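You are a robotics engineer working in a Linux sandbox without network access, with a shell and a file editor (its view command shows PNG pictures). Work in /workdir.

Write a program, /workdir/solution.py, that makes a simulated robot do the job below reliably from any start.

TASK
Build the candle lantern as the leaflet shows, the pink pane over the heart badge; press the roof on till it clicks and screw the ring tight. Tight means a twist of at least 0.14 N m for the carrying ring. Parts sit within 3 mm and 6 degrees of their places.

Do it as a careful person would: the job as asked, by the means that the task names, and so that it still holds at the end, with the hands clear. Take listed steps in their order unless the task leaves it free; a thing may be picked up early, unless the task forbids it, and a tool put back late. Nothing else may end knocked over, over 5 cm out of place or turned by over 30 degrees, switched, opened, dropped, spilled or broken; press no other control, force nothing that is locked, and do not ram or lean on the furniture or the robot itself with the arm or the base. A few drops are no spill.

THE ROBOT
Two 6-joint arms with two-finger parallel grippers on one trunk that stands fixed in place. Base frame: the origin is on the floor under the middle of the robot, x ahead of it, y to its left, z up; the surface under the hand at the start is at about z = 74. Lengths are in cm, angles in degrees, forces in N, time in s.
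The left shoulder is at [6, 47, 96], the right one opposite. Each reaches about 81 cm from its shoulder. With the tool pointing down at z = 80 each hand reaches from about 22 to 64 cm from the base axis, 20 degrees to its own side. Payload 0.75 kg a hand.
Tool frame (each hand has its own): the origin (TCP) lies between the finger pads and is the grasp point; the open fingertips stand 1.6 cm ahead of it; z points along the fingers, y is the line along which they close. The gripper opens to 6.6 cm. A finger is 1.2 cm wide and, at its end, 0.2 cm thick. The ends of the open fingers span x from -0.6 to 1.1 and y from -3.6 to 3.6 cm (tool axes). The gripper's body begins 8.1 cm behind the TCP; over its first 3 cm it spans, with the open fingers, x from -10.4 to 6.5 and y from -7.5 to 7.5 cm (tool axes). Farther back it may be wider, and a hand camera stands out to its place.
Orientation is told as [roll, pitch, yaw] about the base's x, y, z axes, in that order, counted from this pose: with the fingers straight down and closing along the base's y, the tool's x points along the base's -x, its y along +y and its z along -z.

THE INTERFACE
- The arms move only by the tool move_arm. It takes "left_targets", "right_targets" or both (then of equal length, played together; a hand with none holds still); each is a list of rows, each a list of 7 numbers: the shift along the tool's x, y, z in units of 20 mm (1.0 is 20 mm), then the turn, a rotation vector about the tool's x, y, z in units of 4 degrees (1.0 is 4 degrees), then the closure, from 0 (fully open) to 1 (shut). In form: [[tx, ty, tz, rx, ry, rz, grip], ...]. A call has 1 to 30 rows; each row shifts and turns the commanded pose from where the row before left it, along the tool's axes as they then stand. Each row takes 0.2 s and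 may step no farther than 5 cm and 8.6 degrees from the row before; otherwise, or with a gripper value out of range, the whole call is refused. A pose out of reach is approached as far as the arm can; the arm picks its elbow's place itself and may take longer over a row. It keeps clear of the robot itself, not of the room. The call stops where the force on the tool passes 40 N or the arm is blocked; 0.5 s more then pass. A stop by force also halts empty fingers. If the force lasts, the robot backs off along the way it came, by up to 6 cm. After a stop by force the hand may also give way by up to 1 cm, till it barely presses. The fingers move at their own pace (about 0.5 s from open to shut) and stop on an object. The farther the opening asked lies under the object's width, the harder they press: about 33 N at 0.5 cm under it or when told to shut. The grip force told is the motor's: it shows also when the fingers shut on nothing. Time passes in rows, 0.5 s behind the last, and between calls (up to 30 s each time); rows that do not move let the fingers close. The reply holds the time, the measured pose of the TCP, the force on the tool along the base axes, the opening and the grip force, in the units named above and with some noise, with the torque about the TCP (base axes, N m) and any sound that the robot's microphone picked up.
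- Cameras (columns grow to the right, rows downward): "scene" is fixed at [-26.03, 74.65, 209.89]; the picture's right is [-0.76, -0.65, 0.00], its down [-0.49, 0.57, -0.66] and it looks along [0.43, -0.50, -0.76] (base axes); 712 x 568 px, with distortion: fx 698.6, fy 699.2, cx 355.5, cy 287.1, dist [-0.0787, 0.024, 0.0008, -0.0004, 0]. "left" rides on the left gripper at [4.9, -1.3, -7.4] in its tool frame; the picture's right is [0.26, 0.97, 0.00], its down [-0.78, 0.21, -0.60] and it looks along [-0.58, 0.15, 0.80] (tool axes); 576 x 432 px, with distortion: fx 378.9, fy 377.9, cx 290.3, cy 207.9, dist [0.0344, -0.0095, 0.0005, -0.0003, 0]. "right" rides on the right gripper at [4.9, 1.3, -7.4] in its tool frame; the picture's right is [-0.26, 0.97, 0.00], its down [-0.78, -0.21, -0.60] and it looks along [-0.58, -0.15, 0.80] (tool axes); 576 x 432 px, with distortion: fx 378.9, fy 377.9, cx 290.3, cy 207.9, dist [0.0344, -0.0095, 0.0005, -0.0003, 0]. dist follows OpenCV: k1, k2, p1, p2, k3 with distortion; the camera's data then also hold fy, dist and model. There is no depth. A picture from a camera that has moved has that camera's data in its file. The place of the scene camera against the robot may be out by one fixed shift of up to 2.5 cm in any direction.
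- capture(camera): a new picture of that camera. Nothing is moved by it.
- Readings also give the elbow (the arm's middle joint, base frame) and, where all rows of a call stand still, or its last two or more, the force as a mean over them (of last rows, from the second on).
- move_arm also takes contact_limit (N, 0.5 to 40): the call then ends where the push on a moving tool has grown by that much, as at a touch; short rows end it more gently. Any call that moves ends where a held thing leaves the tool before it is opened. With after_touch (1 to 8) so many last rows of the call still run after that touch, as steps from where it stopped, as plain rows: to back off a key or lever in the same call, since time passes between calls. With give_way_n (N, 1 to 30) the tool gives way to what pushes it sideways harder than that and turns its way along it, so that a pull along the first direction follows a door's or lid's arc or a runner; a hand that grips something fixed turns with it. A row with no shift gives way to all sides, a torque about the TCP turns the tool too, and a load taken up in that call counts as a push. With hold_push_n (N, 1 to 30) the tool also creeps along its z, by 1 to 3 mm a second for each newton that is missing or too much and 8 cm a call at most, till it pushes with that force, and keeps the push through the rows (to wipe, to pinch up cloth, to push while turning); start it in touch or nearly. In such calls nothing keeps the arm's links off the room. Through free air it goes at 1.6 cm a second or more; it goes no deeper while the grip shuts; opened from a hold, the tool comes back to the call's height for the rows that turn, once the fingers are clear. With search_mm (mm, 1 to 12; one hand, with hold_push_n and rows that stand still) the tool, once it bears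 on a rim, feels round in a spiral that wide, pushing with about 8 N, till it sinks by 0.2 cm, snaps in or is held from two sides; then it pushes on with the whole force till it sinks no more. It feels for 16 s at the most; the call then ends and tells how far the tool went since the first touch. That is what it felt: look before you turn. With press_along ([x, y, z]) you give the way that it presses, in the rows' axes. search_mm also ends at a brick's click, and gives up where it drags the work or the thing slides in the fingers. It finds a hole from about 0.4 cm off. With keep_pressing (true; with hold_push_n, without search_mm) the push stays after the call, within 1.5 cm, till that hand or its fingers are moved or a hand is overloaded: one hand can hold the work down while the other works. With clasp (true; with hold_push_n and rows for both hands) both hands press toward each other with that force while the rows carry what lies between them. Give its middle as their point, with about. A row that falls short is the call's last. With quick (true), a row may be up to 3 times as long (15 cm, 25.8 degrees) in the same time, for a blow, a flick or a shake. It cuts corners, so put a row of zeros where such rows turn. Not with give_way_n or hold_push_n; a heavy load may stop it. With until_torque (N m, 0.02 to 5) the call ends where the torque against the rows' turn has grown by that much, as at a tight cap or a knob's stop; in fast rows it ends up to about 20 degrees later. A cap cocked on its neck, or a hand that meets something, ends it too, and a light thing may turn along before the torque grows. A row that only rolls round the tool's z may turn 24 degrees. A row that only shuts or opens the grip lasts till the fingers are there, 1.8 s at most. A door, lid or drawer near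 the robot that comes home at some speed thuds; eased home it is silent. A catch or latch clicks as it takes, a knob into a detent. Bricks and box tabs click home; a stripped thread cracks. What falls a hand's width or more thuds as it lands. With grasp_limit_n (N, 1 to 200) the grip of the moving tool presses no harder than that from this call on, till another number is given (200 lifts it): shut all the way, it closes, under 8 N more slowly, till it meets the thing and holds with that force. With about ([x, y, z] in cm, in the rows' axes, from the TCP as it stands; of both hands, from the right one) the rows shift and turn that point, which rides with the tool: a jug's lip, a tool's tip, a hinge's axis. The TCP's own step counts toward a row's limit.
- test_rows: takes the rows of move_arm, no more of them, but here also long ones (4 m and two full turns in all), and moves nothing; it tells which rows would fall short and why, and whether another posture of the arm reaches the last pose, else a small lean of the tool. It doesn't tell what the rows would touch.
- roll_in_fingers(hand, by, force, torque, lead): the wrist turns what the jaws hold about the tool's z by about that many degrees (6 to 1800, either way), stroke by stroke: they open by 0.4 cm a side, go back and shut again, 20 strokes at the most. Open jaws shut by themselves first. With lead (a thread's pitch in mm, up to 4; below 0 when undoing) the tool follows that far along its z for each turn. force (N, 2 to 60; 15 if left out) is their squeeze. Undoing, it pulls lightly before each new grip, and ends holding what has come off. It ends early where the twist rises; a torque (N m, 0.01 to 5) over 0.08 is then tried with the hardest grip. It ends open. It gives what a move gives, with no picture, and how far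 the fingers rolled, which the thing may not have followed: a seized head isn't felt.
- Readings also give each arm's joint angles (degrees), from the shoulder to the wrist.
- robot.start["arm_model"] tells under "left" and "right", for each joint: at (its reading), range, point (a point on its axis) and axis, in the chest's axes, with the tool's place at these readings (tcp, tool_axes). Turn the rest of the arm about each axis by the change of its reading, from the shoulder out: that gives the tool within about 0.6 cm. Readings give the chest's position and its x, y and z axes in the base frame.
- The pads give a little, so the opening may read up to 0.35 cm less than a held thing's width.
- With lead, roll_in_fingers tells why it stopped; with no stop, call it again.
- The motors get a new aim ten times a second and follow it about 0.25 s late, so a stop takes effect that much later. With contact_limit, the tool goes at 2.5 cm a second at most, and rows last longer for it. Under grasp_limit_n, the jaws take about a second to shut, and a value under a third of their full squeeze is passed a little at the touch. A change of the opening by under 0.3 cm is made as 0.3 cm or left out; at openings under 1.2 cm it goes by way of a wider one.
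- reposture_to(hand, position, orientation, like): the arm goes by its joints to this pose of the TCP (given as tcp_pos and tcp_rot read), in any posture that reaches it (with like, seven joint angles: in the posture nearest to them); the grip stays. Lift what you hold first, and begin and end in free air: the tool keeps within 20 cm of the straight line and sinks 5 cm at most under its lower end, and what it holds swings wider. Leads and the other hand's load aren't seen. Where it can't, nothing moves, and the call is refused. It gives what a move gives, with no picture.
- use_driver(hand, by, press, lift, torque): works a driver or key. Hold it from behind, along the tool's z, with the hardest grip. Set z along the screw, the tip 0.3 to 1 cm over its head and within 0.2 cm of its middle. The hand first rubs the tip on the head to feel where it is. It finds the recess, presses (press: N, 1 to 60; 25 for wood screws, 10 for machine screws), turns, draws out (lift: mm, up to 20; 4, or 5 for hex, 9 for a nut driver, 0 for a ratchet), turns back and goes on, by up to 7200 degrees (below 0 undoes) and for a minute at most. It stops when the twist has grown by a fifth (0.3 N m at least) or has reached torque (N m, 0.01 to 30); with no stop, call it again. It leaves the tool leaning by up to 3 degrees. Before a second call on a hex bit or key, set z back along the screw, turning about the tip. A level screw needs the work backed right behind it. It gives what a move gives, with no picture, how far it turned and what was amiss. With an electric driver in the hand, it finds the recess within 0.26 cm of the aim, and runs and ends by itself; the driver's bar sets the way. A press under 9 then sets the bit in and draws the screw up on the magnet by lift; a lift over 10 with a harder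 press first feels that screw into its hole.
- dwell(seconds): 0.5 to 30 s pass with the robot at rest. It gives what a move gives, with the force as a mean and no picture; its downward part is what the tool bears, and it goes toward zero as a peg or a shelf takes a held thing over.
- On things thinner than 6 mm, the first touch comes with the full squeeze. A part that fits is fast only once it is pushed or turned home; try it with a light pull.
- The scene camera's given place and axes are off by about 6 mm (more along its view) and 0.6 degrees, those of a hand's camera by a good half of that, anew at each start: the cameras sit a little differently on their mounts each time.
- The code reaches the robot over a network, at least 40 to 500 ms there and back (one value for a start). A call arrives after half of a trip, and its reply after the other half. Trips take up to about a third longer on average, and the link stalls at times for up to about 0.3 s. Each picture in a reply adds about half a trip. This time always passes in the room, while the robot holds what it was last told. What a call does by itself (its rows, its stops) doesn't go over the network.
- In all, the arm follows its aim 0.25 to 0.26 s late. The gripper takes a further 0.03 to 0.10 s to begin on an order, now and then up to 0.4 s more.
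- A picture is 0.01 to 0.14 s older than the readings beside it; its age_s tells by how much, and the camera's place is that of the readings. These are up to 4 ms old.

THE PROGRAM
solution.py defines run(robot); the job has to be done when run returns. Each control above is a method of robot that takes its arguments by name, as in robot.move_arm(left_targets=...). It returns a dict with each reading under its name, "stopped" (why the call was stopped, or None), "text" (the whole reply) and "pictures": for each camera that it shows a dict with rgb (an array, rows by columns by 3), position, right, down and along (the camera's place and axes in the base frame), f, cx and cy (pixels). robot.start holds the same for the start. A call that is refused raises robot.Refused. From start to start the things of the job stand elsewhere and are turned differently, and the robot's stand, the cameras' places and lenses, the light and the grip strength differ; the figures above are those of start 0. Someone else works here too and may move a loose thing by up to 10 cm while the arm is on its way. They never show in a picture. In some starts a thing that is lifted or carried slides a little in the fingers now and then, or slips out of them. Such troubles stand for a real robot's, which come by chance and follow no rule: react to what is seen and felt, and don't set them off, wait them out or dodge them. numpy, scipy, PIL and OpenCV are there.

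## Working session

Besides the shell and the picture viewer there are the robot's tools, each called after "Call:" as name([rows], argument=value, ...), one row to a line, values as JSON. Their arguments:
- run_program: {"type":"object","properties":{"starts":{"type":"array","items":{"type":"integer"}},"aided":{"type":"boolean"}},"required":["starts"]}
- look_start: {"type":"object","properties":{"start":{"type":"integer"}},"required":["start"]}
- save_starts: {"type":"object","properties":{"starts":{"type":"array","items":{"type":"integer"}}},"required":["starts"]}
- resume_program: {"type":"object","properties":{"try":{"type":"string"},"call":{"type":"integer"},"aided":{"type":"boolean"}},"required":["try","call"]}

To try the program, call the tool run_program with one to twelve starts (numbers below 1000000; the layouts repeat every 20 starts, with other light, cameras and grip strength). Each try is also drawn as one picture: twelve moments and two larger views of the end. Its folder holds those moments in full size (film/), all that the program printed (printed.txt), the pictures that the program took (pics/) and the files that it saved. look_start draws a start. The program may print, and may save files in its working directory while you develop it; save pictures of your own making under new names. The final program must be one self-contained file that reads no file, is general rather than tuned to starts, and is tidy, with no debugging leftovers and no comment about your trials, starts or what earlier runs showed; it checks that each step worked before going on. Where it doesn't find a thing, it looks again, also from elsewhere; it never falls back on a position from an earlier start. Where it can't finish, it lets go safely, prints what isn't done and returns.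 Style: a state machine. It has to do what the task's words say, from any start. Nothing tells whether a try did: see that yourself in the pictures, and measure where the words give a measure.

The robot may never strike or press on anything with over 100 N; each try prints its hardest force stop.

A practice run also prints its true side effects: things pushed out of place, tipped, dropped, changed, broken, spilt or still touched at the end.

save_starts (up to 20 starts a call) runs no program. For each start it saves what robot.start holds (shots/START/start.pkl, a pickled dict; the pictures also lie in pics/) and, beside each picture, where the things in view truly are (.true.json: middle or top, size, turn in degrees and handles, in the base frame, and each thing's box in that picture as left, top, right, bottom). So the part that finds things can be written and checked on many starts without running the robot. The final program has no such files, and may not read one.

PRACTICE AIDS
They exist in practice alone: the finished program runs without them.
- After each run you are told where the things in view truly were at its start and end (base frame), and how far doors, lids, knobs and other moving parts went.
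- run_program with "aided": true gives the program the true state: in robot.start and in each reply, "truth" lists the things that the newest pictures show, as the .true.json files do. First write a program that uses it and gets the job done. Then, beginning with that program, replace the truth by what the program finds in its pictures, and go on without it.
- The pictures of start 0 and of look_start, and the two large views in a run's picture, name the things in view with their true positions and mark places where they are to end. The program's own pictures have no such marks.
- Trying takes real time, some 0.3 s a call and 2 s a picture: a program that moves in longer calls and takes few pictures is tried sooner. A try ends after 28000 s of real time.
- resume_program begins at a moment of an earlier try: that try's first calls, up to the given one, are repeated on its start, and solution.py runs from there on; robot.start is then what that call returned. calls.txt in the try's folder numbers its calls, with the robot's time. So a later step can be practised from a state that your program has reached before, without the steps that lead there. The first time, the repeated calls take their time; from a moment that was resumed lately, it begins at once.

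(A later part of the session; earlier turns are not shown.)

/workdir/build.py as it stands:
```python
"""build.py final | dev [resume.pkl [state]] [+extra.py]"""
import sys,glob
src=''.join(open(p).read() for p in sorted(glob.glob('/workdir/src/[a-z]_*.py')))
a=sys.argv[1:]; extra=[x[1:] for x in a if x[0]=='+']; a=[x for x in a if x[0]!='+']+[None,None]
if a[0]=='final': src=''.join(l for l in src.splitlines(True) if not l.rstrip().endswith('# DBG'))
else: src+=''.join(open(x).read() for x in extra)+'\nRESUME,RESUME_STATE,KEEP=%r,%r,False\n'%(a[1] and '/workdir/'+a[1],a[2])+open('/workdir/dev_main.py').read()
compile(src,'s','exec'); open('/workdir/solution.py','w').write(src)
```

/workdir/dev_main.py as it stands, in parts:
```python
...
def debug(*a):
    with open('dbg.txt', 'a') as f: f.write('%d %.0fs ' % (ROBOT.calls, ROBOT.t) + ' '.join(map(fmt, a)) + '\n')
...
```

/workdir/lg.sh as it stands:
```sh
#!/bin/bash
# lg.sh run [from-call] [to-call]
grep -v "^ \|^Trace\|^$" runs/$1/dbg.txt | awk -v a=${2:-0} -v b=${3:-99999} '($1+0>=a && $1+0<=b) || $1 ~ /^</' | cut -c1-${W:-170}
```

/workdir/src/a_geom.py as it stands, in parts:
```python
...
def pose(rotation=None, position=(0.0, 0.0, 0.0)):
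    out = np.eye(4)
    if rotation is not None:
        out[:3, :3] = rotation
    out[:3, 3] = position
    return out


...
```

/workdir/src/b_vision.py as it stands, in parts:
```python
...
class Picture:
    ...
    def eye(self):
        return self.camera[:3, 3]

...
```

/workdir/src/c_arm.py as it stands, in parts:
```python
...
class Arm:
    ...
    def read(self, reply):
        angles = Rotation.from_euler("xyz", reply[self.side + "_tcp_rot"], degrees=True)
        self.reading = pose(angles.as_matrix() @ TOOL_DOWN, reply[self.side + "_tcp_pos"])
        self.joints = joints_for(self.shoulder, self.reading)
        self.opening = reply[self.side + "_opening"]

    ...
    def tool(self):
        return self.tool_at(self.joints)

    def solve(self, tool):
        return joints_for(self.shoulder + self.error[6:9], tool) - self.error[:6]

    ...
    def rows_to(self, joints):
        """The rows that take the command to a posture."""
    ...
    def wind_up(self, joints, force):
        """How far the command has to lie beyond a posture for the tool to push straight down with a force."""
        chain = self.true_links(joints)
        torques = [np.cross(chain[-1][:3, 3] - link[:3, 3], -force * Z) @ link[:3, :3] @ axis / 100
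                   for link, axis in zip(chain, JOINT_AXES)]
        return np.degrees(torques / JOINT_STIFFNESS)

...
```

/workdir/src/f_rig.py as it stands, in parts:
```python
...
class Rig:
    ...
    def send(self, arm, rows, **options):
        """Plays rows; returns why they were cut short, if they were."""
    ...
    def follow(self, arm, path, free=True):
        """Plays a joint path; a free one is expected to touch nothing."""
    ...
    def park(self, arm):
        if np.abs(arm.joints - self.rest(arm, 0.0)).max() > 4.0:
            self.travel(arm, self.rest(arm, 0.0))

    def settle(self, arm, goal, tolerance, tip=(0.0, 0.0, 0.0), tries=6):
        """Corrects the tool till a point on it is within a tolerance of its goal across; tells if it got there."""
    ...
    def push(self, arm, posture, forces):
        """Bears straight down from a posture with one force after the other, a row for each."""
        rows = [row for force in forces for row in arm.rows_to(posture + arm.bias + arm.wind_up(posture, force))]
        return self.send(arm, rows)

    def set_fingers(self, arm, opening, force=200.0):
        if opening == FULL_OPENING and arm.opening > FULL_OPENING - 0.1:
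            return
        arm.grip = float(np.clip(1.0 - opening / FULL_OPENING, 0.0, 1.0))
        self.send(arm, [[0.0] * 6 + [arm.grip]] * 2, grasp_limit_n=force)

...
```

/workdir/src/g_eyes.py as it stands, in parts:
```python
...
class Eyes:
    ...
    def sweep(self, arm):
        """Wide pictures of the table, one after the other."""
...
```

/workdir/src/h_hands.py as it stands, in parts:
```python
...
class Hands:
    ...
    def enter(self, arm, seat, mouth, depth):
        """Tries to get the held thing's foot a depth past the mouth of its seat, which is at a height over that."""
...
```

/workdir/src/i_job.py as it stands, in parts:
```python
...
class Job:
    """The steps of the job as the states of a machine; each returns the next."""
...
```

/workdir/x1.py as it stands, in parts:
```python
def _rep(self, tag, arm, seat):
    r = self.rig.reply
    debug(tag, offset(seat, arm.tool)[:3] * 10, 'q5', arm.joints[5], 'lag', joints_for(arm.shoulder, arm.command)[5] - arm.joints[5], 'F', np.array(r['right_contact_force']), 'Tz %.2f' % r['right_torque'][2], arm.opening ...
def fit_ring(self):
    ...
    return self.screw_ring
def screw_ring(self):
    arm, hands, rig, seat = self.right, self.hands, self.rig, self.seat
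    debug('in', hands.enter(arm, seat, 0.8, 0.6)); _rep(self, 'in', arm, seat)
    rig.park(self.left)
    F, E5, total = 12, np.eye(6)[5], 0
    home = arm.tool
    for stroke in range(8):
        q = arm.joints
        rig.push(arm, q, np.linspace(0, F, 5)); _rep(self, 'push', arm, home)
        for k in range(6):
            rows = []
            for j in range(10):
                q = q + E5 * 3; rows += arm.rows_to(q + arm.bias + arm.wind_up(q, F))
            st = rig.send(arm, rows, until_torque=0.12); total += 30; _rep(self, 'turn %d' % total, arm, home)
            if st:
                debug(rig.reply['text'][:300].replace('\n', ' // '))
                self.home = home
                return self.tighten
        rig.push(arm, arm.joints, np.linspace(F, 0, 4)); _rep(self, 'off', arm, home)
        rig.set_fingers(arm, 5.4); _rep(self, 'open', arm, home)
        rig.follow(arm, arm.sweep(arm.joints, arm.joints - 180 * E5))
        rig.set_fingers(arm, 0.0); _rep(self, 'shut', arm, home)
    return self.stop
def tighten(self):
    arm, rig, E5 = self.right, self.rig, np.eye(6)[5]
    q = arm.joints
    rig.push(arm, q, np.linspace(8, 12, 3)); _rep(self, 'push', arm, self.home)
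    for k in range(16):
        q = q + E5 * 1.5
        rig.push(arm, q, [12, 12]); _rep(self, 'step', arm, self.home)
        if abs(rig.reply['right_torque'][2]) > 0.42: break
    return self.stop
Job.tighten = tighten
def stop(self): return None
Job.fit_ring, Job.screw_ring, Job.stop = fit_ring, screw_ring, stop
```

```bash
cd /workdir && W=420 ./lg.sh 019_start0 | cut -d' ' -f3- | sed 's/ None$//' | head -90
```

```text
== STATE screw_ring
hover [0.3 -0.1 2.0]
sunk [0.5 0.1 -5.7]
in True
in [-2.1 -0.9 33.9] q5 -102.40 lag 0.01 F [-0.3 0.6 -2.2] Tz 0.10 3.28
push [0.2 0.0 -0.8] q5 -102.45 lag -0.14 F [2.3 4.5 9.7] Tz 0.03 3.26
turn 30 [0.4 0.6 -0.9] q5 -72.81 lag 0.22 F [-0.5 1.1 6.2] Tz 0.12 3.25
turn 60 [1.6 1.3 -1.4] q5 -42.96 lag 0.36 F [4.7 7.7 10.0] Tz 0.09 3.23
turn 90 [2.1 -0.1 -1.5] q5 -12.65 lag 0.06 F [0.8 2.0 6.5] Tz 0.06 3.23
turn 120 [3.3 -0.2 -2.1] q5 17.00 lag 0.40 F [5.2 8.5 10.2] Tz 0.10 3.21
turn 150 [3.8 -1.1 -2.9] q5 47.15 lag 0.25 F [4.5 7.5 8.5] Tz 0.07 3.21
turn 180 [4.2 -1.9 -3.3] q5 76.87 lag 0.54 F [3.3 4.6 7.8] Tz 0.08 3.21
off [4.6 -1.5 -3.5] q5 76.90 lag -0.22 F [0.6 2.0 -1.0] Tz -0.04 3.19
open [4.4 -2.0 -3.4] q5 76.90 lag -0.22 F [-0.3 -0.1 -0.6] Tz -0.02 5.39
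shut [5.3 -2.2 -4.7] q5 -102.97 lag -0.32 F [2.1 5.4 0.8] Tz -0.04 3.16
push [5.7 -1.8 -4.9] q5 -103.14 lag -0.13 F [0.4 2.5 10.0] Tz -0.08 3.15
turn 210 [4.8 -3.2 -5.3] q5 -73.52 lag 0.25 F [1.2 1.7 11.7] Tz 0.13 3.15
turn 240 [3.4 -3.9 -5.3] q5 -43.54 lag 0.27 F [-1.0 -1.1 7.6] Tz 0.08 3.15
turn 270 [1.9 -4.1 -5.7] q5 -13.42 lag 0.16 F [-3.7 -3.2 8.4] Tz 0.09 3.14
turn 300 [0.8 -2.9 -6.0] q5 16.44 lag 0.30 F [-0.9 2.1 11.1] Tz 0.08 3.14
turn 330 [-0.5 -1.8 -5.9] q5 46.48 lag 0.25 F [-3.4 -1.1 6.1] Tz 0.12 3.14
turn 360 [-0.8 -0.1 -6.2] q5 76.45 lag 0.28 F [-2.4 0.9 7.6] Tz 0.10 3.14
off [-0.9 0.0 -6.3] q5 76.55 lag -0.40 F [-0.9 0 -0.2] Tz -0.09 3.14
open [0.5 -0.1 -6.4] q5 76.49 lag -0.34 F [0.6 2.9 -0.1] Tz -0.09 5.43
shut [2.2 -0.8 -7.3] q5 -103.63 lag -0.17 F [-2.6 -5.1 0] Tz -0.02 3.11
push [2.4 -0.8 -7.4] q5 -103.68 lag -0.14 F [0.7 2.7 10.0] Tz 0.10 3.11
turn 390 [2.4 -0.8 -7.4] q5 -73.77 lag -0.06 F [-0.9 -0.1 8.2] Tz 0.08 3.11
turn 420 [2.5 -0.8 -7.6] q5 -44.05 lag 0.23 F [1.4 2.1 11.0] Tz 0.12 3.11
turn 450 [2.5 -0.8 -7.8] q5 -14.00 lag 0.18 F [2.5 3.9 10.8] Tz 0.13 3.11
turn 480 [2.3 -0.8 -8.1] q5 15.84 lag 0.34 F [-0.2 0.4 8.2] Tz 0.10 3.09
turn 510 [2.4 -0.8 -8.2] q5 45.85 lag 0.32 F [0.9 1.1 8.1] Tz 0.09 3.09
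turn 540 [2.3 -0.8 -8.3] q5 75.86 lag 0.31 F [2.4 3.1 7.4] Tz 0.12 3.09
off [2.2 -0.7 -8.4] q5 75.91 lag -0.24 F [-1.2 1.2 0.3] Tz -0.02 3.09
open [3.2 -0.5 -8.4] q5 75.80 lag -0.13 F [3.1 5.8 0.6] Tz 0.03 5.40
shut [3.6 -1.0 -9.4] q5 -103.88 lag -0.51 F [2.8 5.1 1.3] Tz -0.04 3.09
push [3.9 -1.0 -9.6] q5 -104.04 lag -0.34 F [0.4 0.3 9.1] Tz -0.05 3.08
turn 570 [3.7 -1.6 -9.9] q5 -74.56 lag 0.18 F [0.2 1.6 9.6] Tz 0.09 3.08
turn 600 [3.1 -2.2 -10.4] q5 -44.48 lag 0.11 F [-2.4 -3.5 7.7] Tz 0.07 3.07
turn 630 [2.5 -1.9 -10.8] q5 -14.37 lag -0.01 F [-0.3 -0.7 10.3] Tz 0.06 3.07
turn 660 [1.8 -1.6 -11.1] q5 15.50 lag 0.13 F [1.8 2.3 11.3] Tz 0.09 3.05
turn 690 [1.3 -1.1 -11.4] q5 45.48 lag 0.15 F [1.6 5.4 9.9] Tz 0.15 3.05
turn 720 [1.3 -0.5 -11.5] q5 75.43 lag 0.19 F [2.1 4.5 10.3] Tz 0.10 3.04
off [1.2 -0.6 -11.5] q5 75.50 lag -0.57 F [-0.7 0.2 0.3] Tz -0.01 3.04
open [2.5 0.3 -11.7] q5 75.39 lag -0.45 F [2.1 4.9 -0.2] Tz -0.02 5.45
shut [3.0 -0.6 -13.0] q5 -104.48 lag -0.64 F [2.1 5.6 -0.6] Tz -0.03 3.01
push [3.4 -0.6 -13.0] q5 -104.47 lag -0.61 F [1.5 4.8 11.2] Tz -0.01 3.01
turn 750 [3.3 -0.9 -13.2] q5 -75.36 lag 0.29 F [0.7 1.1 9.1] Tz 0.16 3.00
turn 780 [3.0 -1.0 -13.5] q5 -45.20 lag 0.13 F [2.2 3.5 10.1] Tz 0.11 3.00
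turn 810 [2.2 -0.8 -15.3] q5 -15.34 lag 0.26 F [1.7 4.8 7.7] Tz 0.11 2.83
turn 840 [2.3 -0.6 -15.6] q5 14.80 lag 0.13 F [1.8 5.3 6.4] Tz 0.11 2.81
turn 870 [2.6 -0.7 -16.1] q5 44.87 lag 0.05 F [3.7 7.3 7.6] Tz 0.15 2.80
turn 900 [2.9 -0.8 -16.3] q5 75.01 lag -0.09 F [1.1 2.1 8.0] Tz 0.13 2.80
off [2.9 -0.5 -16.4] q5 75.01 lag -0.60 F [-1.5 -0.8 0.7] Tz -0.02 2.79
open [3.7 0.1 -16.7] q5 75.10 lag -0.69 F [3.4 5.7 0] Tz 0.02 5.39
shut [4.1 -1.1 -19.0] q5 -105.01 lag -0.49 F [2.1 3.4 0.1] Tz -0.02 2.66
push [3.8 -2.1 -19.2] q5 -105.17 lag -0.36 F [-0.6 -1.0 8.7] Tz 0.07 2.65
turn 930 [3.0 -2.2 -19.7] q5 -75.77 lag 0.24 F [1.2 3.1 11.6] Tz 0.13 2.62
turn 960 [2.5 -1.9 -19.6] q5 -45.86 lag 0.33 F [-0.9 0.7 8.9] Tz 0.15 2.60
turn 990 [2.9 -1.3 -19.8] q5 -15.24 lag -0.29 F [-0.6 1.7 9.1] Tz 0.17 2.60
turn 1020 [4.6 -2.0 -19.5] q5 14.03 lag 0.44 F [-1.1 -1.9 8.2] Tz 0.23 2.60
turn 1050 [7.6 -4.2 -18.6] q5 44.20 lag 0.27 F [0.2 -1.6 10.0] Tz 0.27 2.60
turn 1080 [12.0 -6.0 -18.1] q5 73.93 lag 0.54 F [4.6 3.6 12.7] Tz 0.28 2.60
off [11.7 -6.3 -17.9] q5 74.03 lag -0.61 F [0.7 2.6 1.2] Tz 0.01 2.60
open [12.6 -6.2 -19.7] q5 73.91 lag -0.50 F [3.6 6.5 0.6] Tz -0.02 5.40
shut [12.7 -4.6 -19.0] q5 -105.89 lag -0.71 F [2.2 6.5 0.1] Tz -0.01 2.62
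push [12.4 -5.4 -18.9] q5 -105.94 lag -0.74 F [2.2 3.1 10.2] Tz -0.02 2.62
REPLY move_arm stopped in row 3 (right hand): the torque grew by the amount asked; the commanded pose is now the measured one {}
turn 1110 [11.1 -5.2 -18.9] q5 -102.18 lag -0.79 F [-0.3 1.7 -0.4] Tz -0.15 2.62 stopped in row 3 (right hand): the torque grew by the amount asked; the commanded pose is now the measured one
time_s: 913.9 // left_tcp_pos: [30.74, 37.18, 113.37] // left_tcp_rot: [-0.7, -3.1, -21.8] // left_contact_force: [-0.5, 0.1, -0.1] // left_torque: [0.02, 0.0, -0.03] // left_opening: 6.59 // left_finger_force: 0.1 // left_joint angles: [21.1, -18.1, 0.0, 94.7, 0.8, 100.3, -0.6] // left_elbow: [2.61, 48.3, 126.41] // right_tc
== STATE tighten
push [11.3 -5.3 -18.9] q5 -102.32 lag -0.64 F [0.8 2.1 10.8] Tz -0.02 2.60
step [11.3 -5.3 -18.9] q5 -102.11 lag 0.65 F [2.3 3.5 12.5] Tz 0.19 2.60
step [11.4 -5.3 -19.0] q5 -100.45 lag 0.48 F [3.2 5.8 13.8] Tz 0.21 2.62
step [11.4 -5.3 -19.0] q5 -99.18 lag 0.71 F [1.5 3.2 12.1] Tz 0.26 2.60
step [11.4 -5.4 -19.0] q5 -97.54 lag 0.58 F [1.9 1.7 11.1] Tz 0.20 2.60
step [11.4 -5.4 -19.0] q5 -96.16 lag 0.70 F [1.4 3.1 12.6] Tz 0.27 2.60
step [11.4 -5.5 -19.0] q5 -94.43 lag 0.47 F [2.5 3.1 11.1] Tz 0.30 2.60
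step [11.4 -5.5 -19.0] q5 -93.06 lag 0.60 F [-0.3 -1.6 10.3] Tz 0.27 2.60
step [11.5 -5.5 -19.0] q5 -91.63 lag 0.67 F [-0.6 -2.1 10.7] Tz 0.28 2.60
step [11.5 -5.6 -19.0] q5 -89.96 lag 0.50 F [2.2 1.6 11.0] Tz 0.22 2.60
step [11.5 -5.6 -19.1] q5 -88.63 lag 0.67 F [2.1 1.3 11.6] Tz 0.29 2.60
step [11.5 -5.6 -19.1] q5 -87.16 lag 0.70 F [2.2 2.8 11.6] Tz 0.24 2.60
step [11.4 -5.7 -19.1] q5 -85.48 lag 0.52 F [1.3 3.0 11.4] Tz 0.22 2.60
step [11.4 -5.7 -19.1] q5 -84.26 lag 0.80 F [1.5 2.4 11.1] Tz 0.26 2.60
step [11.4 -5.6 -19.3] q5 -82.51 lag 0.55 F [1.5 2.6 10.8] Tz 0.22 2.60
step [11.4 -5.6 -19.3] q5 -80.95 lag 0.49 F [1.8 3.1 11.7] Tz 0.22 2.60
step [11.4 -5.6 -19.3] q5 -79.52 lag 0.56 F [-1.2 0.5 10.9] Tz 0.27 2.60
== STATE stop
```

```bash
cd /workdir && python - <<'E'
s=open('x1.py').read()
i=s.index('def screw_ring'); j=s.index('def stop')
s=s[:i]+'''def screw_ring(self):
    arm, hands, rig, seat = self.right, self.hands, self.rig, self.seat
    debug('in', hands.enter(arm, seat, 0.8, 0.6)); _rep(self, 'in', arm, seat)
    rig.park(self.left)
    F, E5, total = 9, np.eye(6)[5], 0
    home = self.home = arm.tool
    for stroke in range(9):
        q = arm.joints; t0 = arm.tool
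        rig.push(arm, q + 3 * E5, np.linspace(0, F, 4)); _rep(self, 'push', arm, home)
        rows = []
        for j in range(1, 31):
            p = q + E5 * 6 * j; rows += arm.rows_to(p + arm.bias + arm.wind_up(p, F))
        st = rig.send(arm, rows, until_torque=0.1); _rep(self, 'turn %d' % (total + arm.joints[5] - q[5]), arm, home); total += 180
        if st: return self.tighten
        axis = (t0[:3, 3] + arm.tool[:3, 3]) / 2
        rig.push(arm, arm.joints, np.linspace(F, 0, 3))
        rig.set_fingers(arm, 5.4)
        goal = pose(home[:3, :3], (axis[0], axis[1], home[2, 3] - 0.1))
        rig.follow(arm, arm.sweep(arm.joints, arm.solve(goal)))
        rig.settle(arm, goal, 0.06, tries=3); _rep(self, 'back', arm, home)
        rig.set_fingers(arm, 0.0)
    return self.stop
def tighten(self):
    arm, rig, E5 = self.right, self.rig, np.eye(6)[5]
    q = arm.joints
    rig.push(arm, q, np.linspace(8, 16, 3)); _rep(self, 'push', arm, self.home)
    for k in range(26):
        q = q + E5 * 2.0
        rig.push(arm, q, [16]); _rep(self, 'step', arm, self.home)
        if abs(rig.reply['right_torque'][2]) > 1.0: break
    return self.stop
Job.tighten = tighten
'''+s[j:]
s=s.replace("arm.opening, r['stopped'])","arm.opening, (r['stopped'] or '')[:18], r.get('heard',''))").replace(", 'F', np.array(r['right_contact_force'])",", 'F', r['right_contact_force'][2]")
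open('x1.py','w').write(s)
E
python build.py dev runs/018_start0/state_344.pkl +x1.py
```

```text
(no output)
```

Call:
resume_program(try="018_start0", call=344)

```text
start 0: the program ran to its end; ended at 930 s after 96 calls; force stops 0; side effects: lantern ring is still touched; picture: runs/020_start0/film.png
truly, at the start (base frame, cm): lantern frame middle [36.9, 5.3, 79.9], turned -138.0 degrees; cream lantern candle middle [30.0, -27.0, 78.1], turned -127.0 degrees; pink pane middle [45.1, 24.0, 80.3], turned -76.0 degrees; yellow pane middle [35.4, 21.6, 80.3], turned -76.0 degrees; blue pane middle [50.0, 25.2, 80.3], turned -76.0 degrees; green pane middle [40.3, 22.8, 80.3], turned -76.0 degrees; lantern roof middle [47.1, -24.9, 78.1], turned -158.0 degrees; carrying ring middle [41.0, -12.3, 75.9], turned 157.0 degrees; roof board middle [38.1, -17.2, 75.0], turned -71.0 degrees; pane board middle [42.7, 23.4, 75.5], turned -76.0 degrees
truly, at the end (base frame, cm): lantern frame middle [27.7, -1.9, 79.9], turned -175.0 degrees; pink pane middle [27.3, 2.1, 80.6], turned -175.0 degrees; yellow pane middle [23.7, -2.3, 80.6], turned -85.0 degrees; green pane middle [31.7, -1.6, 80.6], turned -85.0 degrees; lantern roof middle [27.7, -2.0, 88.3], turned -175.0 degrees; carrying ring middle [27.7, -2.0, 92.9], turned -157.0 degrees; roof board middle [38.1, -17.2, 75.0], turned -71.0 degrees; pane board middle [42.6, 23.4, 75.5], turned -76.0 degrees
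calls 440 t 930
```

```bash
cd /workdir && W=120 ./lg.sh 020_start0 | cut -d' ' -f3- | head -90
```

```text
== STATE screw_ring
hover [0.4 0.2 2.0]
sunk [-0.3 0.2 -5.5]
in True
in [-2.4 -1.6 34.1] q5 -102.14 lag -0.27 F -1.20 Tz -0.02 3.28  
push [0.3 0.2 -0.3] q5 -99.35 lag 0.01 F 8.50 Tz 0.12 3.28  
turn 179 [5.4 -5.4 -2.0] q5 77.39 lag 0.27 F 3.90 Tz 0.07 3.23  
back [2.5 -2.5 -1.9] q5 -102.24 lag -0.47 F 0.20 Tz -0.02 5.45  
push [1.8 -3.9 -2.4] q5 -99.68 lag 0.17 F 9.90 Tz 0.10 3.22  
turn 359 [5.4 -5.9 -3.5] q5 77.17 lag 0.32 F 8.80 Tz 0.08 3.21  
back [3.4 -4.7 -0.1] q5 -102.63 lag -0.30 F -1.00 Tz -0.03 5.40  
push [3.4 -5.1 -0.6] q5 -99.80 lag -0.08 F 6.10 Tz 0.12 3.29  
turn 539 [3.4 -5.3 -3.1] q5 77.04 lag 0.08 F 7.80 Tz 0.08 3.23  
back [4.3 -3.4 0.9] q5 -102.70 lag -0.43 F 1.00 Tz -0.02 5.45  
push [4.6 -4.6 -1.6] q5 -100.12 lag 0.09 F 8.40 Tz 0.14 3.28  
turn 719 [4.2 -4.5 -2.9] q5 76.93 lag 0.04 F 3.50 Tz 0.12 3.25  
back [4.3 -3.3 0.7] q5 -102.94 lag -0.06 F 1.00 Tz 0.01 5.35  
push [4.0 -4.7 -1.6] q5 -100.01 lag 0.06 F 2.40 Tz 0.09 3.29  
turn 899 [4.4 -5.0 -3.2] q5 76.79 lag 0.26 F 4.30 Tz 0.10 3.25  
back [3.5 -4.8 -1.6] q5 -103.02 lag -0.27 F -0.70 Tz -0.04 5.45  
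push [4.0 -4.7 -2.4] q5 -100.38 lag -0.17 F 5.20 Tz 0.14 3.28  
turn 1079 [4.5 -5.5 -4.6] q5 76.27 lag 0.19 F 7.10 Tz 0.12 3.19  
back [3.8 -5.5 -0.3] q5 -103.10 lag -0.31 F -0.20 Tz -0.04 5.39  
push [4.0 -5.8 -3.8] q5 -100.44 lag -0.00 F 4.30 Tz 0.04 3.14  
turn 1259 [-0.2 -4.4 -4.9] q5 76.24 lag 0.32 F 4.50 Tz 0.15 0.49  
back [0.2 -3.0 -0.1] q5 -102.23 lag -0.37 F 0.30 Tz -0.02 5.40  
push [0.3 -4.3 0.2] q5 -99.39 lag -0.04 F 7.50 Tz 0.09 0.20  
REPLY move_arm stopped in row 18 (right hand): the torque grew by the amount asked; the commanded pose is now t
turn 1361 [7.0 -8.9 0.0] q5 -1.04 lag -0.14 F -0.10 Tz -0.14 0.18 stopped in row 18  
== STATE tighten
push [7.2 -9.2 -0.0] q5 -1.20 lag 0.01 F 16.70 Tz -0.02 0.18  
step [7.2 -9.1 -0.1] q5 -0.31 lag 1.12 F 15.20 Tz 0.28 0.18  
step [7.2 -9.2 -0.1] q5 1.60 lag 1.22 F 14.90 Tz 0.31 0.18  
step [7.3 -9.3 -0.1] q5 3.79 lag 1.03 F 14.30 Tz 0.33 0.18  
step [7.4 -9.3 -0.1] q5 5.59 lag 1.23 F 14.60 Tz 0.37 0.20  
step [7.4 -9.3 -0.1] q5 6.96 lag 1.86 F 15.20 Tz 0.73 0.21  
step [7.5 -9.3 -0.2] q5 8.90 lag 1.92 F 13.90 Tz 0.80 0.27  
step [7.5 -9.4 -0.3] q5 10.89 lag 1.92 F 15.80 Tz 0.79 0.31  
step [6.7 -9.3 -0.4] q5 13.06 lag 1.76 F 14.90 Tz 0.82 0.25  
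step [6.4 -9.5 -0.4] q5 14.95 lag 1.87 F 13.60 Tz 0.81 0.27  
step [6.2 -9.5 -0.5] q5 16.86 lag 1.95 F 15.20 Tz 0.80 0.29  
step [5.4 -9.4 -0.4] q5 18.78 lag 2.03 F 15.30 Tz 0.75 0.29  
step [5.0 -9.3 -0.4] q5 20.80 lag 2.01 F 15.60 Tz 0.77 0.29  
step [4.9 -9.4 -0.4] q5 22.59 lag 2.23 F 15.00 Tz 0.86 0.34  
step [4.3 -9.1 -0.8] q5 24.73 lag 2.09 F 14.60 Tz 0.82 0.31  
step [3.3 -8.9 -1.1] q5 26.89 lag 1.92 F 15.40 Tz 0.83 0.29  
step [2.5 -8.6 -0.8] q5 28.69 lag 2.13 F 15.00 Tz 0.77 0.29  
step [2.3 -8.7 -0.8] q5 31.02 lag 1.79 F 12.80 Tz 0.80 0.35  
step [2.0 -8.5 -0.8] q5 32.63 lag 2.18 F 13.10 Tz 0.85 0.36  
step [1.7 -8.2 -0.8] q5 34.51 lag 2.30 F 16.20 Tz 0.85 0.35  
step [1.6 -8.3 -0.8] q5 36.58 lag 2.24 F 15.00 Tz 0.66 0.41  
step [0.8 -7.2 -0.9] q5 38.90 lag 1.92 F 15.30 Tz 0.80 0.34  
step [0.5 -7.1 -0.9] q5 40.65 lag 2.16 F 14.00 Tz 0.80 0.34  
step [0.4 -7.4 -0.9] q5 42.69 lag 2.12 F 15.80 Tz 0.85 0.41  
step [0.4 -7.5 -0.8] q5 44.73 lag 2.08 F 13.70 Tz 0.91 0.48  
step [-0.2 -6.5 -0.9] q5 47.17 lag 1.64 F 13.90 Tz 0.68 0.36  
step [-0.3 -6.6 -0.9] q5 48.90 lag 1.92 F 14.20 Tz 0.85 0.41  
== STATE stop
```

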